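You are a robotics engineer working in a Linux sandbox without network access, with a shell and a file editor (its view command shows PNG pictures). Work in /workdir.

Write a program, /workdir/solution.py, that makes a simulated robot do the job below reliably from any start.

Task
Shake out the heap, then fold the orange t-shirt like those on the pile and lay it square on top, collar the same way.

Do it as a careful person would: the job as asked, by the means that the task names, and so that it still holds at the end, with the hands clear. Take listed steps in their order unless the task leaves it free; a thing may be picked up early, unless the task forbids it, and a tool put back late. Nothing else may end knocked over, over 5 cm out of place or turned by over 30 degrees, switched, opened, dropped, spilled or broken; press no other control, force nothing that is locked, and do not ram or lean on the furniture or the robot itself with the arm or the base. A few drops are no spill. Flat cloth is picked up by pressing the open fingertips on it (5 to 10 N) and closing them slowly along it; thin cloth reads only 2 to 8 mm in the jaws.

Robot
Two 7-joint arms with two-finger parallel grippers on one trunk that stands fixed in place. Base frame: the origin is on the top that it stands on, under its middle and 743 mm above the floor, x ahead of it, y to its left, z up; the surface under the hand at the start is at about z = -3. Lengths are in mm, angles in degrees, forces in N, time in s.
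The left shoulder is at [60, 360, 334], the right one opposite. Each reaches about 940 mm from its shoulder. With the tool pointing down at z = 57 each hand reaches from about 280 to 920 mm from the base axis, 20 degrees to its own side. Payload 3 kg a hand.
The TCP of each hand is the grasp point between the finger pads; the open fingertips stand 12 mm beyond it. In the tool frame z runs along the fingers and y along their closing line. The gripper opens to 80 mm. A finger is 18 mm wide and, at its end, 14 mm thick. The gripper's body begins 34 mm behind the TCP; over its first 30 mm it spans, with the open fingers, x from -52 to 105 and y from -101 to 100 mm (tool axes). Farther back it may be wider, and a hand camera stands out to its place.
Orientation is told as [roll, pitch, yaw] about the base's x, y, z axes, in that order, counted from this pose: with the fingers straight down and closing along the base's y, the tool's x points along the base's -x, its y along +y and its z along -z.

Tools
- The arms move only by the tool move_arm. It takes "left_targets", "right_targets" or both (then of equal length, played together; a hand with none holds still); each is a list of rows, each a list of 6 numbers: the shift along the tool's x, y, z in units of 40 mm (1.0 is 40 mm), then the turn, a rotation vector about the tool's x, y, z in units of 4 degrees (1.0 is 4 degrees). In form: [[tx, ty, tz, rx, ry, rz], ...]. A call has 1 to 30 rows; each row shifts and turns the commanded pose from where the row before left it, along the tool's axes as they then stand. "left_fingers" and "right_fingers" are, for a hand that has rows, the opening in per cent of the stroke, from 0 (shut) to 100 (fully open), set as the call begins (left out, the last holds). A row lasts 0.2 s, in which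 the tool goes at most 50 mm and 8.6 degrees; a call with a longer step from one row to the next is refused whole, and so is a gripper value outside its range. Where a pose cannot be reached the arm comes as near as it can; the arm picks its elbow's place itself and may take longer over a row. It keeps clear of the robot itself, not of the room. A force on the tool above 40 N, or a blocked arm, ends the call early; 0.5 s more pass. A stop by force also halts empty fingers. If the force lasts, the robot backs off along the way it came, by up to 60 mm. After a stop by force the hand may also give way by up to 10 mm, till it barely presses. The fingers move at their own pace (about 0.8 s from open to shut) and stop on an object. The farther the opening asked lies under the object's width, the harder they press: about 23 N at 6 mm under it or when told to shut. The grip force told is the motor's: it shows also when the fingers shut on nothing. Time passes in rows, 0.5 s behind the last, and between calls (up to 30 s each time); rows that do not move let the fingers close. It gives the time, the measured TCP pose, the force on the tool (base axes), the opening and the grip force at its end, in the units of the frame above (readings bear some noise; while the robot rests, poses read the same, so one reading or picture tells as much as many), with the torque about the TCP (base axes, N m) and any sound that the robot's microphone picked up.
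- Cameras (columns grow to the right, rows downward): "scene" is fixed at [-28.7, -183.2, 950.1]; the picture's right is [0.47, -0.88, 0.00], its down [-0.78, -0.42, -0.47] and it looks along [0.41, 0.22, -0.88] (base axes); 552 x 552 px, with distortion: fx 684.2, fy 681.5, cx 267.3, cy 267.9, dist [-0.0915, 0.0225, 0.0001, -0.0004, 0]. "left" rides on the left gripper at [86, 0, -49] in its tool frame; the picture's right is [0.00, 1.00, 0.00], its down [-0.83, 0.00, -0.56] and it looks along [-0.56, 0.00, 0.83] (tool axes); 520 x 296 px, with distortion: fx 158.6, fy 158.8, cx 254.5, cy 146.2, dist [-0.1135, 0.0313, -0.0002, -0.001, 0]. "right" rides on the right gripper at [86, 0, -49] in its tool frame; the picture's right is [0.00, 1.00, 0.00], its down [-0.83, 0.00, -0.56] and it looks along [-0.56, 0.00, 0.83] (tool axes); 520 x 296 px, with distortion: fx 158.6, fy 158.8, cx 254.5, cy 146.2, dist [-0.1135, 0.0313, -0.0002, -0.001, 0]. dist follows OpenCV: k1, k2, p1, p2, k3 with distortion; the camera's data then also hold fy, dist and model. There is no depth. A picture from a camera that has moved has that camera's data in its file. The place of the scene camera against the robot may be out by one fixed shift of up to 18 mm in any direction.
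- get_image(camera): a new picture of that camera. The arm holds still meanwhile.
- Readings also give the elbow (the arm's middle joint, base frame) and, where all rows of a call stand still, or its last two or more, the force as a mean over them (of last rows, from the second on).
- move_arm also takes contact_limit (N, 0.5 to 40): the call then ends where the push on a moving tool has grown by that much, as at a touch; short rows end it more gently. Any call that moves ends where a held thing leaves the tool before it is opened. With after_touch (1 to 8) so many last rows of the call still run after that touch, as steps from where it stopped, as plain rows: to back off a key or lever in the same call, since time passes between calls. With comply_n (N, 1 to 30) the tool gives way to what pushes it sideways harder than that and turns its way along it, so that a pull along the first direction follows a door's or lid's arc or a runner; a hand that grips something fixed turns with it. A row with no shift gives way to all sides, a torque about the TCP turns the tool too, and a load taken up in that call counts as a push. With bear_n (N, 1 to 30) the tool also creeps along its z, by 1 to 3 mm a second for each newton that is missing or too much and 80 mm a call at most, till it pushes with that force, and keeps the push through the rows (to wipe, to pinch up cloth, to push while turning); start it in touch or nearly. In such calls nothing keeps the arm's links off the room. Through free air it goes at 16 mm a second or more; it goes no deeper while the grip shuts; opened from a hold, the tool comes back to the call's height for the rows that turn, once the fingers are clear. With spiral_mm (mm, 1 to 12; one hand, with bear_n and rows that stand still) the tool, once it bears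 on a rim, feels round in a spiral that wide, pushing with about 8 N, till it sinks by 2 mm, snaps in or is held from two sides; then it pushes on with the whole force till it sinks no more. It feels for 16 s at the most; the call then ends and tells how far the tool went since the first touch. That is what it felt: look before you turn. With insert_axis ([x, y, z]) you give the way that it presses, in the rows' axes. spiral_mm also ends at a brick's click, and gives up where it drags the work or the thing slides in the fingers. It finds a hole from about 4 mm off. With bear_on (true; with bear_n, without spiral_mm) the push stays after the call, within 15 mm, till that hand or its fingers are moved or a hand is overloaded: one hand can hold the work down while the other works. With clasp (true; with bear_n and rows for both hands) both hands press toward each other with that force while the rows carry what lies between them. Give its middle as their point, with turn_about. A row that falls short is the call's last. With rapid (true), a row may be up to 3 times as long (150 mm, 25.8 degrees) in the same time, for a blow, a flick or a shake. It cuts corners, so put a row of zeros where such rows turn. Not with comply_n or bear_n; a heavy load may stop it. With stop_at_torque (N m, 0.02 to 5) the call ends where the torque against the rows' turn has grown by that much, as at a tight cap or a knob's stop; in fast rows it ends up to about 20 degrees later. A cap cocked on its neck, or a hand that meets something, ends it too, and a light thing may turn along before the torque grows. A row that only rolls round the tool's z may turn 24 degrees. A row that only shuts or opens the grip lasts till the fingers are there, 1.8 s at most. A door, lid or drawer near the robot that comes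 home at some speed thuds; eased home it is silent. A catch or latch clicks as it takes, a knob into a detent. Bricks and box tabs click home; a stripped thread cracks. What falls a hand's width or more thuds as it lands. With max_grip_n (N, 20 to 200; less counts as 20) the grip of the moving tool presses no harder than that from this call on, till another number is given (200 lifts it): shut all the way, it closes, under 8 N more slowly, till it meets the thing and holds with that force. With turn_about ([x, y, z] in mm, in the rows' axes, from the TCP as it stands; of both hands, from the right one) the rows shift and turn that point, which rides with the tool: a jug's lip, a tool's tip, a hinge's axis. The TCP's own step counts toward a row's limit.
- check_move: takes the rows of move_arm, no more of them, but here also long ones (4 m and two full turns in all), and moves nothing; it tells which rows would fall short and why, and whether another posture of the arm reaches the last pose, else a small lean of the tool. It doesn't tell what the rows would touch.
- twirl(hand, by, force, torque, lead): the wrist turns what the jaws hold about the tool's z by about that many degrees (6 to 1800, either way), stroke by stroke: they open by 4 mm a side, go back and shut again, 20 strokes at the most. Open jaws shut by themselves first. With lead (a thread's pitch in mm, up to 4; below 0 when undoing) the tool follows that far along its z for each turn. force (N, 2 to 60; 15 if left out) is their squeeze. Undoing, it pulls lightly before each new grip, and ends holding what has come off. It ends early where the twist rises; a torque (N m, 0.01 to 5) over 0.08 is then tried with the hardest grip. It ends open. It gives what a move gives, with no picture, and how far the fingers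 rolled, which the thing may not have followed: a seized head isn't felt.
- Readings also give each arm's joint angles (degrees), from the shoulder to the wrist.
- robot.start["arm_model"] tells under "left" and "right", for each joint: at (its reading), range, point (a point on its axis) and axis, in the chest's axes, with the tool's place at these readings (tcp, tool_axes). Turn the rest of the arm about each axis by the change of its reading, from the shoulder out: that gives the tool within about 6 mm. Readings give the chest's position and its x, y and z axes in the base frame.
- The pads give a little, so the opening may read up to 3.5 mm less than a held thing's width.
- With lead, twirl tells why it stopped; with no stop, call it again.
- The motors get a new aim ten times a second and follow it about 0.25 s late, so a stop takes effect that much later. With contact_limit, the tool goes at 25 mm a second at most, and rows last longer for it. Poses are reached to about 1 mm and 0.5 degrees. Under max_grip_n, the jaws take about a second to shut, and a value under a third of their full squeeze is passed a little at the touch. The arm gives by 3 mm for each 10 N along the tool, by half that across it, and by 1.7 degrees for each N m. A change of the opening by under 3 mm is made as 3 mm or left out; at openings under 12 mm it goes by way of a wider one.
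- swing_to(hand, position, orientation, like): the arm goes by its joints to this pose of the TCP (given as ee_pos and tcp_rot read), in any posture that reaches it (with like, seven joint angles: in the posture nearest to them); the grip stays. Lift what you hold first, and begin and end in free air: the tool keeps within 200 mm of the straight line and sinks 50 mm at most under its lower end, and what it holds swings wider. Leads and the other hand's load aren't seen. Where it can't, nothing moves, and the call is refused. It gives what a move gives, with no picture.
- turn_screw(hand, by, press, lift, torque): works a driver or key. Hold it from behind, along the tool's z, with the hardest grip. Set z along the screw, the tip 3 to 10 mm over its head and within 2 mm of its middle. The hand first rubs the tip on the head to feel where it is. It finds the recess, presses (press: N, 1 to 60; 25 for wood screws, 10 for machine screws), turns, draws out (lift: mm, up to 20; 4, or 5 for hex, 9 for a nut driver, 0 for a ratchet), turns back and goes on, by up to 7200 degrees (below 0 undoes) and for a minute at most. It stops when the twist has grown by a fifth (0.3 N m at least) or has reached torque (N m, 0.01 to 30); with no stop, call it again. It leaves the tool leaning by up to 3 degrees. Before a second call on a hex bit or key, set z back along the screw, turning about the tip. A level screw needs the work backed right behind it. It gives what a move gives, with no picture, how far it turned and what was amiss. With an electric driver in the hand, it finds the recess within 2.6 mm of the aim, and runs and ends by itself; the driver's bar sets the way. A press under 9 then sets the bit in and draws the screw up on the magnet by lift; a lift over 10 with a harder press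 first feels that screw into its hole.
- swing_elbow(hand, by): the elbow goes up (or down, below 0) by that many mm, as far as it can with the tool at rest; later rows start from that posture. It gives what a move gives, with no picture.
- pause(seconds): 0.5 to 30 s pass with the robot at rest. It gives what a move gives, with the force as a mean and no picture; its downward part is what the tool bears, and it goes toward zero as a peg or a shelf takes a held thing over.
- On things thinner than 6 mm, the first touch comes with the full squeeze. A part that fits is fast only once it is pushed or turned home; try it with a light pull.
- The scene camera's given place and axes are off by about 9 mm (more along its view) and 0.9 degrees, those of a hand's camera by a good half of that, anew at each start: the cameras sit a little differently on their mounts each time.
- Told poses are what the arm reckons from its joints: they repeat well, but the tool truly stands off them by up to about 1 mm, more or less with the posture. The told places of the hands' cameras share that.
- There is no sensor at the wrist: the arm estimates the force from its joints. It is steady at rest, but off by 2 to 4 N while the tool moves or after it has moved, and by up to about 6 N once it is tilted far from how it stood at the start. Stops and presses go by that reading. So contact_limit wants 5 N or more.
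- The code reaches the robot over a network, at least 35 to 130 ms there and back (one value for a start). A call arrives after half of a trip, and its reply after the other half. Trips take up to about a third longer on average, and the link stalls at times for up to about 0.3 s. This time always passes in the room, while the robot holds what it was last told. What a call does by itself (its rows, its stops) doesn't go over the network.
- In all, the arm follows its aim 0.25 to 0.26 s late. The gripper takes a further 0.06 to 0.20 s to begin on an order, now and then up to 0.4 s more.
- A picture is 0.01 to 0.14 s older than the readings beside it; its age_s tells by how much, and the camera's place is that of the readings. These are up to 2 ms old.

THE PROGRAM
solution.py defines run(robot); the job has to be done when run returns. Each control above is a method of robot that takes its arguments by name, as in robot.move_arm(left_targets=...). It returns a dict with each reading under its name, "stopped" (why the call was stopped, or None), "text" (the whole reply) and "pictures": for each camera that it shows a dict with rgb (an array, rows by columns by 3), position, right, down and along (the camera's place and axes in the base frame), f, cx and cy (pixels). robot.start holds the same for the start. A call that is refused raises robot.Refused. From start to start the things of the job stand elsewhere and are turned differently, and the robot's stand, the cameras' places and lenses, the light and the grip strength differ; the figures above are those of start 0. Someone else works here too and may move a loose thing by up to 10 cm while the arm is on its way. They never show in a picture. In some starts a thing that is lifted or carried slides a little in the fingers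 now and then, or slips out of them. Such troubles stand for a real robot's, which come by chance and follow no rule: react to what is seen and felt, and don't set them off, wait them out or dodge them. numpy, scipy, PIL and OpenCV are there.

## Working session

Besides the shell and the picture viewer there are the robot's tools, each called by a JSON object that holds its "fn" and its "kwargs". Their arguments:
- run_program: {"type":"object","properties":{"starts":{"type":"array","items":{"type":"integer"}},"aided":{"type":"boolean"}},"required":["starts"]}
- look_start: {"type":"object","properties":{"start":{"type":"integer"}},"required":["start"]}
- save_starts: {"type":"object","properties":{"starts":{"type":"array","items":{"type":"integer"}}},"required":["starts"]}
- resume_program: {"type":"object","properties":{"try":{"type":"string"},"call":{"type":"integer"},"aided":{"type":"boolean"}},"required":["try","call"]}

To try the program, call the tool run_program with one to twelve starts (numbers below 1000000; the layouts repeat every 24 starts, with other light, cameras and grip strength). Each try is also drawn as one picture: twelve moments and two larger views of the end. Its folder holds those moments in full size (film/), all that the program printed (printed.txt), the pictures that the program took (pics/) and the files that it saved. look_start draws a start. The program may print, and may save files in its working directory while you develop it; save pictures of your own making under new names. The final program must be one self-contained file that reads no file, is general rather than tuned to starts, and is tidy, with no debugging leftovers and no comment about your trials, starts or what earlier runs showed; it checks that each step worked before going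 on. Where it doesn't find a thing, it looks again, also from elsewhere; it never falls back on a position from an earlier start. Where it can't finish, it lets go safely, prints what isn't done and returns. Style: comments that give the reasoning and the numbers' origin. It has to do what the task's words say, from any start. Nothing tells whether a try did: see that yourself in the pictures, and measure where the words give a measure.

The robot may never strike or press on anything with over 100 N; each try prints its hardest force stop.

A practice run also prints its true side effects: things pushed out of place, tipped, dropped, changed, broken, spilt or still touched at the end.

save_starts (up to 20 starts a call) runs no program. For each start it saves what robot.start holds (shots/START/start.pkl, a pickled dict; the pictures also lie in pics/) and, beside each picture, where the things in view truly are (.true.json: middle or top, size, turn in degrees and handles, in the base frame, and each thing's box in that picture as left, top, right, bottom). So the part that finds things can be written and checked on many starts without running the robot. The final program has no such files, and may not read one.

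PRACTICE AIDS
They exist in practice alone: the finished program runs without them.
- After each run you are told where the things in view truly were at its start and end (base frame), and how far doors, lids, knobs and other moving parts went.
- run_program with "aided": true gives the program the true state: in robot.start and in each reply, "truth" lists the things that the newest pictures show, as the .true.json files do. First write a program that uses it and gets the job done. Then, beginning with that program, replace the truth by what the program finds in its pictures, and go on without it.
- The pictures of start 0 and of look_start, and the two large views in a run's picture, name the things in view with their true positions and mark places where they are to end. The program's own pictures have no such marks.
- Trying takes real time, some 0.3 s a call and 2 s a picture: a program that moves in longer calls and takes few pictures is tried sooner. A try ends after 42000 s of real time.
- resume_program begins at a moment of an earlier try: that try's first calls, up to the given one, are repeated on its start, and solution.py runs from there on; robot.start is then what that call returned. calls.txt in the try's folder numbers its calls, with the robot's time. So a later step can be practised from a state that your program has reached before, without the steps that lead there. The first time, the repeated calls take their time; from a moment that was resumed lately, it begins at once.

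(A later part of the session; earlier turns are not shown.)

```bash
cd /workdir; cat src/37_relief.py; cat dev/hook.py dev/h2.py
```

```text
# ---------------------------------------------------------------- the folded shirt by its height

LEEWAY = 23                       # the 25 that the task allows in size and place, less the error of a scan


def relief(views, xy, table_z):
    """The heights at which the views agree on the grain; where they don't, that of the nearest such place."""
    # Views from far aside count less: for them an edge may hide the place.
    weights = np.float32([np.exp(-norm(xy - view.position[:2]) / 70) for view in views])
    levels, agreement = table_z + np.arange(-14, 120, 2), []
    for z in levels:
        grains = np.array([view.on_plane("grain", xy, z) for view in views])
        shares = weights * np.isfinite(grains)
        shares, grains = shares / (shares.sum(0) + 1e-9), np.nan_to_num(grains)
        alike = (shares * grains).sum(0) ** 2 - ((shares * grains) ** 2).sum(0)
        at_best = (shares * (1 - shares) * grains ** 2).sum(0)
        agreement.append(cv2.GaussianBlur(alike, (0, 0), 2) / (cv2.GaussianBlur(at_best, (0, 0), 2) + 0.03))
    heights = levels[np.argmax(agreement, 0)]
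    sure = opened((np.max(agreement, 0) > 0.35) & (ndimage.morphological_gradient(heights, 3) < 11), 5)
    return heights[tuple(ndimage.distance_transform_edt(~sure, return_indices=True)[1])]


def find_packet(views, table, table_z, pile, spot):
    """The folded shirt about a spot, and that together with the pile; None if it isn't there."""
    grid = Grid(spot, 260, 2.5)
    on_table = depth_in_box(table.to_local(grid.xy), TABLE_SIZE)
    on_pile = grid.depth_in(grid.fill(pile.to_base(PILE_OUTLINE)))
    for view in views:
        rough = opened(view.on_plane("orange", grid.xy, table_z) > 0.35, 5)
        view.learn_wood(grid.xy, table_z, (on_table > 20) & (grid.depth_in(rough) < -15))
    z = relief(views, grid.xy, table_z)
    orange = fused(views, grid.xy, z)
    # A place is bare if any one view shows wood there. The cloth's rim lies lower than its top.
    wood = np.any([opened(abs(view.on_plane("orange", grid.xy, z - 5) + 0.2) < 0.55, 3) for view in views], 0)
    cloth = ndimage.binary_fill_holes(~opened(~opened((orange > 0.45) & ~wood, 3), 7))
    bare = wood & (on_table > 20) & (z < table_z + 16)
    height = z - (np.median(z[bare]) if bare.any() else table_z)
    # Beside the pile's folded end, low cloth is the pile itself, which a drag may have shoved.
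    beside = on_pile < np.interp(pile.to_local(grid.xy)[..., 0], (-120, -60), (-40, -4))
    packet = largest_part(opened(cloth & (beside | (height > PILE_HEIGHT + 5)), 5))
    packet |= cloth & (grid.depth_in(packet) > -35) & (pile.to_local(grid.xy)[..., 0] > 40) & (on_pile < 8)
    packet = ndimage.binary_fill_holes(~opened(~largest_part(packet), 25))
    # A pleat or a loose sleeve casts a narrow shadow, over 13 per cent deep; a soft wave doesn't.
    light = np.log(mean_seen([view.on_plane("green", grid.xy, z) for view in views], 100) + 20)
    shadow = ndimage.black_tophat(ndimage.gaussian_filter(light, 1), 5)
    creased = (shadow > 0.13) & ndimage.binary_erosion(orange > 0.45, iterations=3)
    DBG.update(height=height, bias=np.median(z[bare]) - table_z, cloth=cloth)
    if packet.sum() * grid.cell ** 2 > LEAST_AREA:
        return [Cloth(grid, mask, orange, on_table, height, creased) for mask in (packet, largest_part(cloth | packet))]
DBG = {}


def packet_frame(cloth, toward_collar):
    """The folded shirt's frame, from its sides and its folded edge; its open end is too ragged."""
    frame = Frame(cloth.middle, toward_collar)
    for _ in range(3):
        rear, front = (np.mean([cloth.edge_from(frame, (x, 0), (0, side)) for x in xs for side in (1, -1)], axis=0)
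                       for xs in ((-80, -50), (30, 60)))
        left, middle, right = end = [cloth.edge_from(frame, (0, y), (-1, 0)) for y in (65, 0, -65)]
        frame = frame.moved((np.mean(end, axis=0)[0] + PILE_SIZE[0] / 2, (rear + front)[1] / 2),
                            angle_of(2 * unit(front - rear) + left_of(unit(right - left))))
    return frame


def faults(cloth, packet, front, floor):
    """By how much the folded shirt fails each measure of a neat one; front is its frame by its print."""
    outline, sides = packet.to_local(cloth.edge), heading(np.arange(0, 360, 90))
    juts = [reach.max() - np.median(reach[(reach > 0) & (abs(along) < 85)])
            for reach, along in zip(sides @ outline.T, left_of(sides) @ outline.T)]
    collar = PILE_SIZE[0] / 2, 0
    plain = (cloth.depth > 22) & (norm(packet.to_local(cloth.grid.xy) - collar) > 90)
    size = np.ptp(outline, axis=0) + (0 if floor else (4, 15))        # it spreads as it is carried to the pile
    thickness = np.percentile(cloth.height[cloth.depth > 8], 99.5) - floor
    shadows = (cloth.creased & plain).sum() * cloth.grid.cell ** 2
    # A print that can't be made out is rumpled; that counts as a fault that a tug may still mend.
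    collar_aside = abs(packet.to_local(front.to_base(collar))[1]) if front else 42
    return {"is not of the pile's size": abs(size - PILE_SIZE).max() - LEEWAY,
            "has cloth sticking out": max(np.subtract(juts, (22, 15, 15, 15))),       # the neck juts out by its cut
            "has a lump": thickness - 48,                                  # freshly folded, it puffs up to 45
            "is not smooth": (shadows - 600) / (80 if floor else 200),     # a pleat 80 mm long; hanging smooths it
            "doesn't show its collar in the middle": collar_aside - 28}    # an eighth of its width



# ======== dev only
import os, pickle, time, traceback
_T0=time.time(); _LOG=open('log.txt','w',buffering=1); _N=[0]; _TRUTH={}
def log(*a): _LOG.write(f'[{time.time()-_T0:.0f}s] '+' '.join(map(str,a))+'\n')
def startno(): return int(os.getcwd().split('start')[-1].split('_')[0])
np.set_printoptions(precision=1,suppress=True,linewidth=200)
_play=Arms.play
def _play2(self,rows,opening=None,**o):
    try: return _play(self,rows,opening,**o)
    finally:
        r=self.reading
        who=[f.name for f in traceback.extract_stack()[:-1] if 'follow' not in f.name][-2:]
        log(f"t={r['t']}",'>'.join(who[:2]),len(next(iter(rows.values()))),opening,{k:v for k,v in o.items() if k!='rapid'} or '',(r['stopped'] or '')[:90],*[f"{h[0]}:{np.round(self.pose(h),1).tolist()} F{r[h+'_contact_force']} w{r[h+'_gripper_width']} J{np.int32(r[h+'_joint angles'][:4])}" for h in rows])
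Arms.play=_play2
_follow=Arms.follow
def _follow2(self,ways,*a,**k):
    try: return _follow(self,ways,*a,**k)
    except Trouble as e:
        log('FAIL',e,{h:np.array(w,ndmin=2)[-1] for h,w in ways.items()},self.reading['text'].replace('\n',' | ')); raise
Arms.follow=_follow2
def _picture(self,hand):
    r=self.robot.get_image(camera=hand)
    for t in r.get('truth') or []: _TRUTH['shirt' if t['name']=='orange t-shirt' else 'pile' if t['centre'][2]>15 else 'low']=t
    return r['pictures'][hand]
Job.picture=_picture
_look=Job.look
def _look2(self,*a,**k):
    _TRUTH.pop('shirt',None)
    c=_look(self,*a,**k); dump(self); return c
def dump(self):
    _N[0]+=1
    pickle.dump(dict(views=[(v.picture,vars(v.camera)) for v in self.views],cams={h:vars(c) for h,c in self.cameras.items()},table=(self.table.origin,self.table.angle),pile=(self.room.pile.origin,self.room.pile.angle),z=self.table_z,truth=dict(_TRUTH),t=self.arms.reading['t']),open(f'look{_N[0]:02d}.pkl','wb'))
    t=_TRUTH.get('shirt')
    log('LOOK',_N[0],t and (t['own_corners'],t['neck'],t['lies_open'],t['top_z']))
Job.look=_look2
def state():
    t=_TRUTH.get('shirt'); return t and t['lies_open']
_can0=Arms.can_follow
def _can(self,ways,slack=0):
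    if _can0(self,ways,slack): return True
    try: t=self.robot.check_move(**{hand+"_targets":self.rows(hand,w) for hand,w in self.in_steps(ways).items()})['text']
    except self.robot.Refused as e: t='REFUSED '+str(e)
    ok=t.startswith("every row is in reach")
    if not ok: log('CHECK',t[:300].replace('\n',' | '),{h:np.round(w).tolist() for h,w in ways.items()})
    return ok
Arms.can_follow=_can
def restore(job,f):
    d=pickle.load(open('/workdir/runs/'+f,'rb')); job.cameras={}
    for h,c in d['cams'].items(): job.cameras[h]=HandCamera.__new__(HandCamera); job.cameras[h].__dict__.update(c)
    job.table,job.table_z=Frame(*d['table']),d['z']; job.room=Room(job.table,Frame(*d['pile'])); job.touches=[d['z']+13]; _TRUTH.update(d['truth'])
_S=[0]
def snap(job,cams,name):
    for c in cams:
        _S[0]+=1; im=job.robot.get_image(camera=c)['pictures'][c]['rgb']
        cv2.imwrite(f'snap{_S[0]:02d}_{name}_{c[0]}.png',np.ascontiguousarray(np.array(im,np.uint8)[...,::-1]))
_run=run
def run(robot):
    try: _run(robot)
    except Exception as e: log(traceback.format_exc()); print('CRASH',repr(e))
def why(room,ways):
    W={hand: np.array(ways.get(hand, PARKED[hand][None]),ndmin=2) for hand in HANDS}
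    c=dict(zip('jointL mastL selfL jointR mastR selfR arms'.split(),clearances(W)))
    for h,w in ways.items():
        c['pile'+h[0]]=room.over_pile(w); c['fing'+h[0]]=room.fingers(w[:1])
        sp=norm(elbow_and_wrist(h,w)[1]-SHOULDER[h]); c['far'+h[0]]=WRIST_SPAN[1]-sp-.01; c['near'+h[0]]=sp-WRIST_SPAN[0]-.01
    return ' '.join(f'{k}@{v.argmin()}={v.min():.0f}' for k,v in sorted(c.items(),key=lambda kv:kv[1].min())[:3])

# ======== dev only: variants, logging of truth, experiments
def quad(self,tag):
    t=_TRUTH.get('shirt')
    if not t: return
    q=np.array(t['corners'])[:,:2]; neck=np.array(t['neck'][:2]); m=q.mean(0)
    f=Frame(m,angle_of(neck-m)); l=f.to_local(q); q=q[[(l@d).argmax() for d in ((-1,1),(-1,-1),(1,1),(1,-1))]]
    p=_TRUTH.get('pile'); P=Frame(p['centre'][:2],p['yaw']+90) if p else self.room.pile
    log(tag,np.int32(P.to_local(q)).tolist(),'neck',np.int32(P.to_local(neck)),'own',np.int32(P.to_local(np.array(t['own_corners'])[:,:2])).tolist(),'top',t['top_z'],'pile',np.append(*self.room.pile.offset_of(P)))
_inspect=Job.inspect
def _inspect2(self,spot):
    try: c,p,x=_inspect(self,spot)
    finally: quad(self,'QUAD')
    e=self.room.pile.to_local(c.edge); log('EXT',e.min(0),e.max(0),'size',np.ptp(p.to_local(c.edge),axis=0),'frame',np.append(*self.room.pile.offset_of(p)),[round(v) for v in x.values()]); return c,p,x
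Job.inspect=_inspect2
```

```bash
cd /workdir; sed -i 's/al=sorted(glob.glob(f.runs\/{sys.argv\[1\]}_start{s}\/look\*.pkl.))/al=sorted(glob.glob(f"runs\/{sys.argv[1]}_start{s}\/look*.pkl"),key=lambda f:int(f.split("look")[-1][:-4]))/' dev/t37.py; grep -n 'al=' dev/t37.py | cut -c1-200; python3 dev/lg.py 048:2008 0 9999 'LOOK|EXT|READY' 150 | grep -B1 -E 'EXT' | cut -c1-120; python3 dev/lg.py 048:2005 0 9999 'LOOK|EXT|READY' 150 | grep -B1 -E 'EXT' | cut -c1-120
```

```text
6:    s,k=a.split(':'); al=sorted(glob.glob(f"runs/{sys.argv[1]}_start{s}/look*.pkl"),key=lambda f:int(f.split("look")[-1][:-4])); f=al[int(k)-(int(k)>0)]
LOOK 21
EXT [ 78. 750] [313 972. ] size [226 221] frame [215 863 6] [-1,-1,0,1,-19]
--
LOOK 22
EXT [-112 -155] [148 112] size [260 267] frame [ 18 -22 0] [30,18,10,3,-27]
--
LOOK 38
EXT [127 547] [375 781] size [235 204] frame [265 654 -15] [-18,-6,-8,-3,-16]
--
LOOK 39
EXT [-117 -147] [119 88] size [237 230] frame [ 12 -26. -8] [-7,-6,6,6,-26]
--
LOOK 40
EXT [-122 -148] [116 92] size [239 236] frame [ 2 -20 -4] [-2,-3,-10,-8,-5]
--
LOOK 57
EXT [125 650] [354 867] size [224 197] frame [257 750 -9. ] [-7,-9,-4,-3,-13]
--
LOOK 58
EXT [-112 -157] [121 95. ] size [229 242] frame [ 24 -19 -11] [5,-2,2,-8,-10]
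--
LOOK 59
EXT [-123 -156] [114. 105] size [240 260. ] frame [ 4 -15 -2] [22,10,-12,-7,-15]
--
LOOK 74
EXT [119 508] [375 765] size [227. 200] frame [264 626 -26. ] [-10,-8,-6,-3,-23]
--
LOOK 75
EXT [-123. -164] [116. 93] size [231 256] frame [ 6 -24 -5] [18,14,-4,-4,-7]
--
LOOK 76
EXT [-127 -146] [117 99. ] size [243 244. ] frame [ 2 -18 -3] [6,3,-10,-7,-2]
--
LOOK 103
EXT [116 764] [360. 984] size [235 209] frame [242 877 5] [-13,-8,-10,-3,-17]
--
LOOK 104
EXT [-113 -127] [116 88] size [230 215] frame [ 16 -19 0] [-10,-1,2,-7,-8]
--
LOOK 105
EXT [-120. -124] [113 110] size [232 239] frame [10 -9 5] [1,3,-4,-7,-6]
--
LOOK 106
EXT [-127 -126] [113 106. ] size [242 232] frame [ 3 -12. 3] [-5,3,-4,-7,-26]
--
LOOK 107
EXT [-125 -131] [115 106. ] size [241 237] frame [ 0 -10. 0] [-1,1,-6,-8,-14]
LOOK 14
EXT [-69 139] [196 403] size [232 189] frame [ 48 277 144] [-12,-8,-4,0,-17]
--
LOOK 15
EXT [153. 8] [385 214. ] size [233 190] frame [289. 109 -8] [-13,-5,-8,-1,-16]
--
LOOK 16
EXT [169 -95] [404 92] size [233 187] frame [294 3. 1] [-11,-7,-8,-2,-16]
--
LOOK 17
EXT [-121 -127] [114 104] size [229 232] frame [ 7 -7 -3] [-5,-8,-10,-7,-14]
--
LOOK 18
EXT [-127 -119] [112 119] size [239 238] frame [-2 0 -0] [1,-5,-12,-8,-18]
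--
LOOK 19
EXT [-127 -120] [112 118] size [238 239] frame [-4 0 -0] [2,-4,-10,-6,-19]
--
LOOK 20
EXT [-131 -121. ] [114. 115] size [243 236] frame [-5 0 -1] [-1,-5,-10,-4,-6]
```

```bash
cd /workdir; S=230 N=1 C=7 python3 dev/t37.py 048 2008:21 2008:22 2008:38 2008:39 2008:40 2008:57 2008:58 2008:59 2008:74 2008:75 2008:76 2008:103 2008:104 2008:105 2008:106 2008:107 2005:16 2005:17 2005:18 2005:19 2005:20
```

```text
(no output)
```

View /workdir/view/a.jpg

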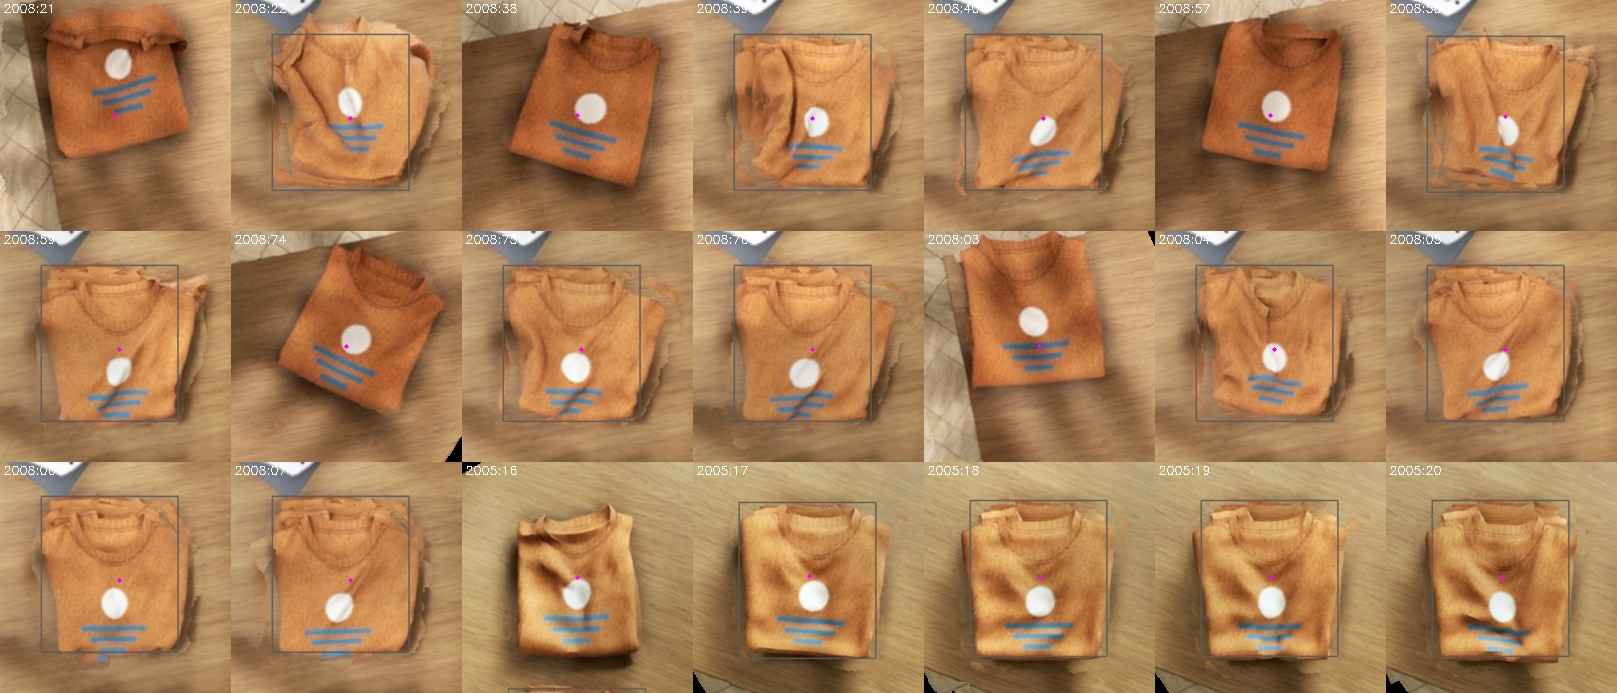

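```bash
cd /workdir; python3 dev/lg.py 048:2008 74 75 '.' 230 | grep -v -E 'scan>|view>|travel|rise' | head -70
```

```text
LOOK 74
EXT [119 508] [375 765] size [227. 200] frame [264 626 -26. ] [-10,-8,-6,-3,-23]
FAULTS {" pile's size": -10,'sticking out': -8,'has a lump': -6,'s not smooth': -3,'n the middle': -23}
swing right [-100. -225. 480. 135. 0. 0.] 3224 [135,-63,2,145,1,98,1]
swing left [400. 480. 400. 0. 0. 0.] 3227 [-18,-36,-0,142,-0,73,-19]
swing right [-193 -152 280. 60. 17. 0. ] 3229 [129,-33,3,158,20,61,61]
pile (([-0,-0. ]),0)
eased -66 [ 0 -0 6 -4. 40 25 63 0. -0 52] ['right','left'] [45. 80. 77] mastL@11=-23 pilel@10=-19 jointR@6=-18
eased -55 [ 0 -1 7 -0 44 26 61 0 -0. 44] ['right','left'] [41 80. 80. ] jointR@6=-12 mastL@11=-7 arms@7=-6
eased -157 [ -4 8. -5 -26 -10 14 54 37 -50. 47] ['right','left'] [80. 80. 65] jointL@10=-234 pilel@10=-51 mastL@10=-41
eased -65 [ -0 0 -1 3 31 23 139 0 -0. 41] ['right','left'] [41 79 73] pilel@11=-20 arms@7=-17 mastL@11=-11
eased -57 [ -0 0 -0 2. 28 17. 131 2 -0 55] ['right','left'] [32 71 68] jointR@6=-11 mastL@10=-5 nearr@6=-0
eased -39 [-12 -0 -9 -2. -0 10. 120 18 -7 47] ['right','left'] [77 46 71] pilel@10=-14 mastL@11=-11 arms@7=-9
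eased -93 [ -0 0 -2 1 13 13 136 46 -1 42] ['right','left'] [29 80. 47] jointR@8=-37 arms@7=-30 pilel@10=-7
eased -80 [ -0 0 -1 1 16 15 140 31 -12 46] ['right','left'] [36. 80. 49] jointR@8=-32 arms@7=-28 piler@9=-3
eased -50 [-38 -1 -27 43 -16 -23 200. 20 -50. 37. ] ['right','left'] [53 60 67] arms@7=-16 mastL@10=-14 pilel@11=-8
eased -107 [ -0 1 -3 -2 18 16 151. 102 -10 40] ['right','left'] [56 80. 42] arms@7=-40 jointR@7=-0 piler@10=-0
eased -112 [ -0 1 -4 -2 16 19 161 127 -40. 39] ['right','left'] [36. 74 40] arms@7=-38 piler@10=-1 mastL@8=2
eased -172 [ 2. 4 -55 114 74 -68 193 163 -50. 68. ] ['right','left'] [80. 80. 80.] arms@7=-60 jointR@8=-34 mastL@6=-13
swing right [ 50. -150. 480. 87. 0. 0.] 3258 [90,-63,1,145,1,98,3]
swing left [ 522 55 127 -170 -20 4] 3262 [26,24,3,116,17,54,-153]
swing right [319 24 127 189 10 4] 3265 [58,7,-2,145,-23,25,-110]
t=3266 approach>thread 2 r:[353,29,127,189,10,4] w80 J[ 56 10 -3 141] l:[488,50,128,-170,-20,4] w80 J[ 26 20 4 121]
t=3268 carry>rehearse 3 r:[353,30,63,189,10,4] w80 J[ 57 20 -5 139] l:[488,49,62,-170,-20,4] w80 J[ 26 29 6 120]
CHECK left hand would fall short: row 12,13,14,15,20,21 (row 12: the arm would meet the other arm; short by 27 mm and 4 degrees; no clear posture reaches the last pose from here; it does with the tool turned by [3,4,-14] degrees a
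t=3270 rehearse>thread 6 r:[372,-99,180,188,17,-0] w80 J[ 49 -11 -12 161] l:[510,-77,181,-171,-17,0] w80 J[36 29 5 98]
CHECK left hand would fall short: row 13,14,15,16,21,22 (row 13: the arm would meet the other arm; short by 27 mm and 4 degrees; no clear posture reaches the last pose from here; it does with the tool turned by [3,4,-14] degrees a
t=3272 rehearse>thread 5 r:[374,-118,313,183,18,-3] w80 J[ 52 -34 -13 158] l:[512,-97,313,-171,-16,2] w80 J[35 23 7 89]
CHECK left hand would fall short: row 11,12,13,14,18,19,20,21 (row 11: the arm would meet the other arm; short by 29 mm and 5 degrees; another posture of the arm reaches the last pose) | right hand would fall short: row 13,14 (row
t=3274 rehearse>thread 9 r:[141,-127,412,149,24,-10] w80 J[ 59 -66 21 157] l:[280,-156,413,-191,-13,16] w80 J[ 41 -2 18 111]
CHECK left hand would fall short: row 10,11,12,13,18,20,21 (row 10: the arm would meet the other arm; short by 27 mm and 4 degrees; another posture of the arm reaches the last pose) | right hand would fall short: row 12,13 (row 12
ELBOW right [59,-66,21,157,-5,81,-81] [-98,-566,530] [ 71. -594 562. ] [ 141 -127 412 149. 24 -10]
elbow 3276 [78,-61,9,156,-18,84,-66] [-2,-590,556] [ 142 -127 413 149. 24 -10]
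t=3278 rehearse>thread 8 r:[-7,-197,514,145,28,-12] w80 J[ 81 -65 27 137] l:[134,-196,514,-183,-8,58] w80 J[ 60 -22 21 132]
CHECK left hand would fall short: row 7,8,9,16,18,19,20 (row 7: the arm would meet the other arm; short by 17 mm and 3 degrees; another posture of the arm reaches the last pose) | right hand would fall short: row 9 (row 9: the arm
ELBOW right [81,-65,27,137,-5,112,-58] [-16,-609,532] [ 208 -495 592] [ -7 -197. 514. 145. 28 -12]
elbow 3280 [125,-53,6,135,-17,119,-25] [170,-530,589] [ -7. -196 513 144 28. -12]
t=3283 rehearse>thread 10 r:[-213,-360,413,170,35,35] w80 J[129 -32 22 137] l:[-92,-287,413,-177,-55,36] w80 J[ 67 3 34 117]
CHECK left hand would fall short: row 3,4,5 (row 3: the arm would meet the other arm; short by 28 mm and 4 degrees; another posture of the arm reaches the last pose) | right hand would fall short: row 5 (row 5: the arm would meet 
CHECK left hand would fall short: row 12,13,14,15,16,17 (row 12: the arm would meet the other arm; short by 5 mm and 1 degrees; no clear posture reaches the last pose from here; it does with the tool turned by [-3,0,15] degrees ab
t=3284 retrace>thread 1 r:[-212,-359,413,170,35,36] w80 J[129 -32 21 137] l:[-92,-286,413,-177,-55,36] w80 J[ 67 3 34 117]
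t=3287 retrace>thread 10 r:[-6,-197,513,144,28,-12] w80 J[125 -53 6 135] l:[134,-197,513,-183,-8,58] w80 J[ 59 -22 21 132]
t=3289 retrace>thread 8 r:[141,-127,413,149,24,-10] w80 J[122 -64 -18 153] l:[279,-156,413,-191,-14,16] w80 J[ 45 -2 14 111]
t=3292 retrace>thread 9 r:[374,-118,313,183,18,-3] w80 J[116 -81 -59 152] l:[514,-97,314,-171,-16,2] w80 J[36 23 5 88]
eased -114 [ 0 0 3 0 37 26 72 0. 0. 45] ['right','left'] [35 80. 76. ] arms@7=-44 jointR@6=-24 pilel@10=-22
eased -97 [ 1 0 4 2 43 27 76 0 -0 57] ['right','left'] [49 80. 80. ] jointR@6=-14 mastL@11=-12 nearr@6=-2
eased -178 [ -1 4 -7 -19. 27 12 91 28 -18 48. ] ['right','left'] [80. 80. 64] jointL@10=-236 pilel@10=-57 mastL@10=-38
eased -109 [ -0 0 -1 4 31. 25 151 0. 0. 43] ['right','left'] [42 80. 75] arms@7=-31 pilel@11=-21 mastL@11=-10
eased -102 [ -0 1 -1 2 28 20 141 0. 0. 50] ['right','left'] [37 80. 77] arms@7=-10 jointR@6=-9 mastL@11=-9
eased -72 [ -4 4 -7 -1 5 -3 145 0. -0. 68. ] ['right','left'] [79 56 70] arms@7=-9 pilel@9=-5 mastL@9=-2
eased -122 [ -1 4 -7 11 18 16 183 11 -30 59] ['right','left'] [49 80. 55. ] jointR@8=-47 nearr@8=-33 arms@7=-24
eased -121 [ -0 2. -3 1 22 19 152 24 -17 47] ['right','left'] [35 79 48] arms@7=-31 jointR@8=-29 piler@9=-10
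eased -245 [ 11 113 -16 201 -56 -60. 200. 15 -50. 42. ] ['right','left'] [80. 80. 80.] jointR@7=-99 nearr@8=-72 pilel@9=-52
eased -151 [ -0 2 -5 -2 18 16 156 103 -19. 39. ] ['right','left'] [49 80. 45] arms@7=-41 piler@10=-5 mastL@11=3
eased -137 [ -1. 3 -5 -2 17 19 176. 78 -40 32] ['right','left'] [34. 74. 54] arms@7=-51 piler@10=-0 mastL@11=7
eased -242 [-66 67. -4 43 13 -46 150 168 -50. 68. ] ['right','left'] [80. 80. 80.] arms@7=-76 jointR@8=-31 pilel@11=-28
swing left [ 652 105 314 -149. -16 2] 3315 [20,23,-2,88,16,77,-134]
swing right [319 24 127 204 13 4] 3318 [57,6,-2,148,-35,18,-116]
swing left [ 522 55 127 -166 -20 4] 3320 [25,24,3,116,19,53,-150]
t=3321 approach>thread 2 r:[353,29,127,204,13,4] w80 J[ 54 9 -2 144] l:[488,50,127,-166,-20,4] w80 J[ 26 20 4 122]
t=3322 carry>rehearse 3 r:[354,29,62,204,13,4] w80 J[ 58 20 -7 141] l:[489,50,62,-167,-20,4] w80 J[ 25 28 6 121]
CHECK left hand would fall short: row 22 (row 22: the arm would meet the other arm; short by 7 mm and 7 degrees; no clear posture reaches the last pose from here; it does with the tool turned by [-17,-21,-13] degrees about the bas
t=3324 rehearse>thread 6 r:[370,-99,181,188,23,3] w80 J[ 55 -11 -18 160] l:[509,-77,182,-171,-18,-1] w80 J[35 30 5 96]
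CHECK left hand would fall short: row 12 (row 12: the arm would meet the other arm; short by 39 mm and 7 degrees; no clear posture reaches the last pose from here; it does with the tool turned by [-8,-2,13] degrees about the base 
t=3326 rehearse>thread 5 r:[374,-118,313,187,20,4] w80 J[ 62 -34 -20 156] l:[513,-96,313,-171,-22,-0] w80 J[33 27 8 81]
CHECK left hand would fall short: row 12,25 (row 12: the arm would meet the other arm; short by 30 mm and 6 degrees; no clear posture reaches the last pose from here; it does with the tool turned by [-8,-2,13] degrees about the ba
t=3329 rehearse>thread 8 r:[176,-149,384,187,28,9] w80 J[ 74 -64 8 163] l:[314,-123,385,-170,-14,0] w80 J[ 42 0 15 109]
CHECK left hand would fall short: row 9,24 (row 9: the arm would meet the other arm; short by 30 mm and 6 degrees; no clear posture reaches the last pose from here; it does with the tool turned by [-8,-2,13] degrees about the base
t=3331 rehearse>thread 9 r:[-45,-202,460,190,23,5] w80 J[ 87 -69 29 144] l:[84,-147,458,-158,-19,5] w80 J[ 54 -17 23 120]
CHECK left hand would fall short: row 6,7,19,24 (row 6: the arm would meet the other arm; short by 7 mm and 1 degrees; another posture of the arm reaches the last pose) {'right': [[-220,-345,386,136,54,14],[-220,-345,268,135,35,29
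```

```bash
cd /workdir; cat src/20_arms.py
```

```text
# ---------------------------------------------------------------- the arms' shape and reach

# A pose is [x, y, z, yaw, pitch, roll] of the TCP. At yaw 0 the fingers close along y and the
# camera is on the -x side; a positive pitch leans the hand away from its camera. A way is an
# array of poses, and "ways" holds one for each hand that moves.
SHOULDER = {hand: np.array([60.0, 360 * SIDE[hand], 334]) for hand in HANDS}
UPPER_ARM, FOREARM, HAND_LENGTH, ELBOW_OFFSET, WRIST_OFFSET = 327, 393, 207, 82, 88       # from the arm model
WRIST_SPAN = (225, 716)           # shoulder to wrist, with the elbow at the ends of its range
JOINT_RANGE = 164                 # of the first and the last joint, either way from its middle
FINGERTIP = 12                    # beyond the TCP
STROKE = 80                       # of the gripper
EDGE_TILT = 4.5                   # sets one open fingertip lower by the cloth's thickness
UP = np.array([0, 0, 1.0])

# Balls [x, y, z, radius] that cover a hand (tool frame) and the mast between the arms, and balls
# [share of the link, offset along the joint's axis, radius] for the arm's links. They are fitted
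# to where check_move says that the arms meet, and agree with it to about 20 mm.
HAND_BALLS = np.array([[0, 0, -5, 25], [0, -75, -65, 31], [0, 75, -65, 31], [73, 0, -58, 32], [-22, 0, -58, 30],
                       [0, -45, -135, 38], [0, 45, -135, 38], [0, 0, -220, 48]], float)
MAST_BALLS = np.array([[0, 0, 25, 45], [30, 0, 100, 22], [-25, 0, 100, 22], [-80, 0, 100, 22]]
                      + [[-0.2 * (z - 110), 0, z, 20] for z in range(170, 900, 50)], float)
FOREARM_BALLS = ((0, -100, 42), (0, 100, 42), (0.25, -60, 45), (0.25, 60, 45), (0.6, 0, 55))
UPPER_ARM_BALLS = ((0, -90, 52), (0, 90, 52), (0.5, 0, 55), (1, -60, 78), (1, 60, 78))
# The corners of the gripper's body and camera, which begin 34 mm behind the TCP.
HAND_CORNERS = np.array([[*xy, -34] for xy in [*box(-32, 32, -100, 100), (105, 0), (-52, 0)]])


def pose(xy, z, yaw, pitch=0, roll=0):
    xy = np.asarray(xy, float)
    return np.stack(np.broadcast_arrays(xy[..., 0], xy[..., 1], z, yaw, pitch, roll), -1)


def raised(poses, by):
    return poses + np.array([0, 0, by, 0, 0, 0])


def part(ways, poses):
    return {hand: way[poses] for hand, way in ways.items()}


def along_way(way, marks):
    """The poses at fractional places in a way."""
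    count = way.shape[-2]
    return np.transpose([np.interp(marks, range(count), own) for own in np.eye(count)]) @ way


def divided(ways, counts):
    """The ways with each leg divided into so many steps."""
    marks = np.concatenate([[0], *(leg + np.arange(1, n + 1) / n for leg, n in enumerate(np.ceil(counts)))])
    return {hand: along_way(way, marks) for hand, way in ways.items()}


def tool_axes(poses):
    """The tool's axes, as the columns of a matrix."""
    (cy, cp, cr), (sy, sp, sr) = heading(poses[..., 3:]).T
    return np.array([[-cy * cp, -sy * cp, sp], [cy * sp * sr - sy * cr, sy * sp * sr + cy * cr, cp * sr],
                     [-cy * sp * cr - sy * sr, cy * sr - sy * sp * cr, -cp * cr]]).T


def bearing(hand, poses):
    return angle_of(poses[..., :2] - SHOULDER[hand][:2])


def wrist_turn(hand, poses, wrist):
    """How far the last joint stands from the middle of its range, which is at -45."""
    upright = poses[..., 3] - bearing(hand, wrist) + 45 * SIDE[hand]
    to_wrist = angle_of(np.einsum("...i,...ij->...j", wrist - poses[..., :3], tool_axes(poses)))
    return upright + wrap(to_wrist + 45 * SIDE[hand] - upright)


def unwound(hand, way):
    """The way with whole turns taken off its yaw, so that it begins in the wrist's range."""
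    way = np.array(way, float, ndmin=2)
    first = way[..., :1, :]
    way[..., 3] -= 360 * np.round(wrist_turn(hand, first, elbow_and_wrist(hand, first)[1]) / 360)
    return way


def turned_round(way):
    """The same grips with the camera on the hand's other side."""
    return way * [1, 1, 1, 1, -1, -1] + [0, 0, 0, 180, 0, 0]


def leaned(hand, way):
    """The way with the hand leant where upright it would barely reach."""
    height = way[..., 2] + HAND_LENGTH - SHOULDER[hand][2]
    near = np.sqrt(np.maximum((WRIST_SPAN[0] + 22) ** 2 - np.maximum(height, 0) ** 2, 0))
    far = np.sqrt(np.maximum((WRIST_SPAN[1] - 25) ** 2 - height ** 2, 0))
    outward = heading(way[..., 3] - bearing(hand, way))       # how pitch and roll move the wrist
    # The camera and the hand's body keep off the table, and a pinch needs both fingertips down.
    roll = np.interp(way[..., 2], (20, 25, 60), (EDGE_TILT, 16, 28))
    way = way.copy()
    for axis, limits in enumerate(((np.minimum(way[..., 4], -14), 25), (-roll, roll))):
        radius = (norm(way[..., :2] - SHOULDER[hand][:2]) - WRIST_OFFSET
                  + HAND_LENGTH * (np.radians(way[..., 4:]) * outward).sum(-1))
        lean = np.degrees((np.clip(radius, near, far) - radius) / HAND_LENGTH)
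        way[..., 4 + axis] = np.clip(
            way[..., 4 + axis] + lean * outward[..., axis] / np.maximum(outward[..., axis] ** 2, 0.3), *limits)
    return way


def through_gap(hand, way):
    """The way with the wrist kept before the mast, where the hand goes past it on the other arm's side."""
    back = (70, -150 * SIDE[hand]) - way[:, :2]
    x, y = (np.minimum(norm(back) / HAND_LENGTH, 0.9)[:, None] * heading(angle_of(back) - way[:, 3])).T
    lean = np.degrees([np.arctan2(x, np.sqrt(1 - x * x - y * y)), -np.arcsin(y)])
    return np.where(back[:, :1] > 0, pose(way[:, :2], way[:, 2], way[:, 3], *lean), leaned(hand, way))


def elbow_and_wrist(hand, poses):
    """Where they stand with the elbow up."""
    along_tool, shoulder = tool_axes(poses)[..., 2], SHOULDER[hand]
    flange = poses[..., :3] - HAND_LENGTH * along_tool
    inward = back = unit((shoulder - flange) * [1, 1, 0])
    for _ in range(3):        # the wrist is offset from the tool's axis toward the forearm
        wrist = flange + WRIST_OFFSET * unit(back - along_tool * (back * along_tool).sum(-1, keepdims=True))
        span, out = norm(wrist - shoulder)[..., None], unit(wrist - shoulder)
        foot = (span ** 2 + UPPER_ARM ** 2 - FOREARM ** 2) / (2 * span)
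        up = unit(UP - out * out[..., 2:])
        elbow = shoulder + foot * out + np.sqrt(np.maximum(UPPER_ARM ** 2 - foot ** 2, 0)) * up
        back = unit(elbow + ELBOW_OFFSET * up - wrist) + 0.1 * inward
    return elbow, wrist


def arm_shape(hand, poses):
    """Balls that cover the arm, and how far it is from its joints' ends."""
    axes, shoulder = tool_axes(poses), SHOULDER[hand]
    elbow, wrist = elbow_and_wrist(hand, poses)
    balls = [(poses[..., :3] + axes @ ball[:3], ball[3]) for ball in HAND_BALLS]
    wrist_axis = unit(np.cross(axes[..., 2], wrist - poses[..., :3]))
    elbow_axis = unit(np.cross(UP, wrist - shoulder))
    balls += [(wrist + share * (elbow - wrist) + aside * wrist_axis, r) for share, aside, r in FOREARM_BALLS]
    balls += [(elbow + share * (shoulder - elbow) + aside * elbow_axis, r) for share, aside, r in UPPER_ARM_BALLS]
    balls.append((np.broadcast_to(shoulder - 230 * UP, elbow.shape), 105))
    turn = np.maximum(abs(wrist_turn(hand, poses, wrist)), abs(bearing(hand, wrist)))
    # A hand that is low has to come down past the shoulder's height, where the span is least.
    least_span = norm(np.maximum(wrist - shoulder, [-np.inf, -np.inf, 0]))
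    slack = np.min([least_span - WRIST_SPAN[0], WRIST_SPAN[1] - norm(wrist - shoulder),
                    norm((wrist - shoulder)[..., :2]) - 80,         # over the shoulder, the arm would spin
                    4 * (JOINT_RANGE - 3 - turn)], axis=0)          # a degree counts as 4 mm
    return (np.stack([b[0] for b in balls], -2), np.array([b[1] for b in balls])), slack


def gap(first, second):
    """The least distance between two sets of balls."""
    a, b = np.float32(first[0]), np.float32(second[0])
    squares = (a * a).sum(-1)[..., None] + (b * b).sum(-1)[..., None, :] - 2 * a @ np.swapaxes(b, -1, -2)
    return (np.sqrt(np.abs(squares)) - np.float32(first[1][:, None] + second[1])).min((-1, -2))


def own_clearances(shape, slack):
    """How far one arm keeps from its joints' ends, the mast and its own shoulder."""
    at, radii = shape
    return [slack, gap(shape, (MAST_BALLS[:, :3], MAST_BALLS[:, 3])),
            gap((at[..., :8, :], radii[:8]), (at[..., -4:, :], radii[-4:]))]


def clearances(ways):
    """All clearances of the arms, pose by pose; a hand that has no way is parked."""
    left, right = (arm_shape(hand, ways.get(hand, PARKED[hand][None])) for hand in HANDS)
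    return own_clearances(*left) + own_clearances(*right) + [gap(left[0], right[0])]


def least(rooms):
    """The least of several clearances all along a way."""
    return functools.reduce(np.minimum, rooms).min(-1)


def underside(poses):
    """The lowest corners of a hand's body and camera."""
    return poses[..., None, :3] + HAND_CORNERS @ np.swapaxes(tool_axes(poses), -1, -2)


def tip_depth(poses, opening):
    """How far the lowest corner of the fingertips is below the TCP."""
    return abs(tool_axes(poses)[..., 2, :]) @ (9, opening / 2 + 14, FINGERTIP)


def posture(hand, goal):
    """The joint angles for a pose with the elbow up and the wrist not wound round."""
    elbow, wrist = elbow_and_wrist(hand, goal)
    toward, side, hand_link = bearing(hand, wrist), SIDE[hand], -tool_axes(goal)[:, 2]
    upper, fore, tool = (np.degrees(np.arctan2(link[:2] @ heading(toward), link[2]))
                         for link in (elbow - SHOULDER[hand], wrist - elbow, hand_link))
    upper, fore = upper - 14.6, fore % 360 + 12.1       # the elbow joint lies off both links' axes
    aside = np.degrees(np.arctan2(hand_link[:2] @ heading(toward + 90), max(np.sin(np.radians(fore - tool)), 0.4)))
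    return np.array([-side * toward, upper, 0, fore - upper, side * aside, 180 + tool - fore,
                     side * wrist_turn(hand, goal, wrist) - 45]).tolist()


# ---------------------------------------------------------------- moving

# Stops on the empty hands' way: clear of the other arm, between shoulder and mast, and past the mast.
PARKED = {hand: pose((400, 480 * SIDE[hand]), 400, 0) for hand in HANDS}
IN_GAP = {hand: pose((50, 150 * SIDE[hand]), 480, -87 * SIDE[hand]) for hand in HANDS}
BEHIND = {hand: pose((-100, 225 * SIDE[hand]), 480, -135 * SIDE[hand]) for hand in HANDS}
ROWS, ROW_TIME = 30, 0.2          # of move_arm, which goes 250 mm/s and 43 degrees a second at most
BRISK, CALM, GENTLE, CREEP = 235, 150, 80, 8      # in mm/s; creeping, the 0.25 s that a stop takes add 7 N
TURN_RATE = 30                    # degrees a second
EMPTY_JAWS, TWO_PLIES = 0.35, 1.2     # a single ply of the cloth reads about 0.8


def swung_aside(hand, at):
    """A pose a little higher and farther round the shoulder, away from the other arm."""
    shoulder, turn = SHOULDER[hand][:2], 22 * SIDE[hand]
    return pose(Frame(shoulder, turn).to_base(at[:2] - shoulder), max(at[2], 180), at[3] + turn, *at[4:])


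def swing_costs(hand, stops):
    """The costs of a hand's swings between its stops, as [from, to, the other hand's stop].

    The robot's own way round an obstacle grazes it, so swings that pass near anything are dear.
    """
    own, shoulder = stops[hand], SHOULDER[hand][:2]
    polar = np.column_stack([norm(own[:, :2] - shoulder), bearing(hand, own), own[:, 2:]])
    ways = polar[:, None, None] + np.linspace(0, 1, 16)[:, None] * (polar - polar[:, None])[:, :, None]
    ways[..., :2] = shoulder + ways[..., :1] * heading(ways[..., 1])
    shape, slack = arm_shape(hand, ways[:, :, None])
    _, from_mast, _ = own_clearances(shape, slack)
    room = np.minimum(gap(shape, arm_shape(OTHER[hand], stops[OTHER[hand]][:, None])[0]), from_mast + 30)
    lengths = norm(np.diff(ways, axis=2)).sum(-1, keepdims=True)
    return np.minimum(lengths / 20, 1) + (lengths + 1) / 1000 * (1 + (np.maximum(70 - room, 0) / 12) ** 4).mean(-1)


class Arms:
    """Both arms, moved through poses in the base frame."""

    def __init__(self, robot):
        self.robot, self.reading = robot, robot.start

    def pose(self, hand):
        return unwound(hand, [*self.reading[hand + "_ee_pos"], *self.reading[hand + "_tcp_rot"][::-1]])[0]

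    def force(self, hand):
        return np.array(self.reading[hand + "_contact_force"])

    def opening(self, hand):
        return self.reading[hand + "_gripper_width"]

    def rows(self, hand, way):
        """The tool's own steps that lead from where it is through these poses."""
        way = np.vstack([self.pose(hand), way])
        axes = tool_axes(way)
        shifts = np.einsum("nij,ni->nj", axes[:-1], np.diff(way[:, :3], axis=0))
        turns = Rotation.from_matrix(np.swapaxes(axes[:-1], 1, 2) @ axes[1:]).as_rotvec(degrees=True)
        return np.hstack([shifts / 40, turns / 4]).round(5).tolist()

    def play(self, rows, opening=None, **options):
        """Run rows. Gives the reason of a stop, if contact_limit asks for one."""
        call = {hand + "_targets": steps for hand, steps in rows.items()}
        if opening is not None:
            call.update({hand + "_fingers": 100 * opening / STROKE for hand in rows})
        try:
            self.reading = self.robot.move_arm(**call, **options)
        except self.robot.Refused as refusal:
            raise Trouble(f"a move was refused: {refusal}")
        if self.reading["stopped"] and "contact_limit" not in options:
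            raise Trouble(self.reading["stopped"])
        return self.reading["stopped"]

    def stay(self, hands, opening=None, **options):
        """Come to rest, or let the fingers go to an opening."""
        self.play({hand: [[0] * 6] for hand in hands}, opening, **options)

    def in_steps(self, ways, speeds=None):
        """A pose for each row, going straight from pose to pose; without speeds, for one call."""
        ways = {hand: np.vstack([self.pose(hand), way]) for hand, way in ways.items()}
        for way in ways.values():
            way[0, 3] = way[1, 3] + wrap(way[0, 3] - way[1, 3])
        legs = np.diff(list(ways.values()), axis=1)
        times = np.maximum(norm(legs[..., :3]) / (speeds or BRISK), norm(legs[..., 3:]) / TURN_RATE).max(0) + 1e-6
        counts = times / ROW_TIME if speeds else times / times.sum() * (ROWS - len(times))
        return part(divided(ways, counts), slice(1, None))

    def follow(self, ways, speeds=BRISK, opening=None, **options):
        """Go through the ways' poses, all hands in step, with a speed for each leg or for all."""
        ways, setbacks = self.in_steps(ways, speeds), 0
        while True:
            stop = self.play({hand: self.rows(hand, way[:ROWS]) for hand, way in ways.items()}, opening, **options)
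            if stop:
                return stop
            off = np.max([norm(way[:, :3] - self.pose(hand)[:3]) for hand, way in ways.items()], axis=0)
            if off[:ROWS][-1] > 20:       # more than the arm gives under any push that it allows
                if (setbacks := setbacks + 1) > 2:
                    raise Trouble("a hand fell short of its aim")
                log('SETBACK', self.reading.get('text', '').split('reach')[-1][:200])
                self.raise_elbows(ways)
                ahead = min(off[:ROWS].argmin() + 2, len(off) - 1)
                ways = self.in_steps(part(ways, slice(ahead, None)), np.min(speeds))
            elif len(off) > ROWS:
                ways = part(ways, slice(ROWS - 1 if off[ROWS - 1] > 2 else ROWS, None))
            else:
                return None

    def thread(self, ways, count, speed, regardless=False):
        """Go through the first poses of tight ways, raising the elbows whenever the rest is out of reach.

        Where turning back would do more harm than falling a little short, the hands go on regardless.
        """
        for k in range(count):
            if not self.can_follow(part(ways, slice(k, None))):
                self.raise_elbows(ways)
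                if not (regardless or self.can_follow(part(ways, k))):
                    raise Trouble("the arms are in each other's way")
            self.follow(part(ways, k), speed)

    def can_follow(self, ways, slack=0):
        """Whether the arms get through the ways; a row or two may fall short by the slack."""
        try:
            reply = self.robot.check_move(**{hand + "_targets": self.rows(hand, way)
                                             for hand, way in self.in_steps(ways).items()})
        except self.robot.Refused:
            return False
        short = re.findall(r"fall short: row ([\d, ]+).*?short by ([\d.]+) mm", reply["text"])
        if not short:
            return reply["text"].startswith("every row is in reach")
        return all(rows.count(",") < 2 and float(by) < slack for rows, by in short)

    def rise(self, hands, height):
        """Lift the hands straight to a height, or as near to it as they come."""
        with contextlib.suppress(Trouble):
            self.follow({hand: raised(self.pose(hand), max(height - self.pose(hand)[2], 0)) for hand in hands}, CALM)

    def touch(self, goals):
        """Lower each hand toward its pose till it barely presses; the force reads up to 4 N off."""
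        while goals and (stop := self.follow(goals, CREEP, contact_limit=6)):
            goals = {hand: goal for hand, goal in goals.items() if f"({OTHER[hand]} hand)" in stop}

    def swing(self, hand, goal):
        try:
            self.reading = self.robot.swing_to(hand=hand, position=goal[:3].tolist(), like=posture(hand, goal),
                                               orientation=wrap(goal[:2:-1]).tolist())
        except self.robot.Refused as refusal:
            log('SWING', hand, goal, refusal)
            return False
        log('swing', hand, goal, self.reading['t'], self.reading[hand + '_joint angles'], self.reading['stopped'])
        if self.reading["stopped"]:
            raise Trouble(self.reading["stopped"])
        return True

    def travel(self, goals):
        """Swing the empty hands to these poses, one at a time and well clear of each other."""
        stops = {}
        for hand in HANDS:
            ends = self.pose(hand), unwound(hand, goals.get(hand, PARKED[hand]))[0]
            asides = [swung_aside(hand, end) for end in ends]
            stops[hand] = np.array([*ends, *asides, PARKED[hand], IN_GAP[hand], BEHIND[hand]])
        # A state is 7 times the left hand's stop plus the right one's: they go from 0 to 8.
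        costs = (np.einsum("acb,bd->abcd", swing_costs("left", stops), np.eye(7))
                 + np.einsum("bda,ac->abcd", swing_costs("right", stops), np.eye(7))).reshape(49, 49)
        state, refusals = 0, 0
        while state != 8:
            following = csgraph.dijkstra(costs.T.copy(), indices=8, return_predecessors=True)[1][state]
            hand, stop = ("left", following // 7) if following % 7 == state % 7 else ("right", following % 7)
            if norm(self.pose(hand) - stops[hand][stop]) < 5 or self.swing(hand, stops[hand][stop]):
                state = following
            elif (refusals := refusals + 1) > 2:
                raise Trouble("the arms are in each other's way")
            else:
                costs[state, following] = 0

    def raise_elbows(self, hands):
        """An elbow that has drifted to the side would drift on, and run into the mast or a joint's end."""
        for hand in hands:
            if self.reading[hand + "_elbow"][2] < elbow_and_wrist(hand, self.pose(hand))[0][2] - 8:
                log('ELBOW', hand, self.reading[hand + '_joint angles'], self.reading[hand + '_elbow'], elbow_and_wrist(hand, self.pose(hand))[0], self.pose(hand))
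                with contextlib.suppress(self.robot.Refused):
                    self.reading = self.robot.swing_elbow(hand=hand, by=300)
                log('elbow', self.reading['t'], self.reading[hand + '_joint angles'], self.reading[hand + '_elbow'], self.pose(hand), self.reading['stopped'])
```

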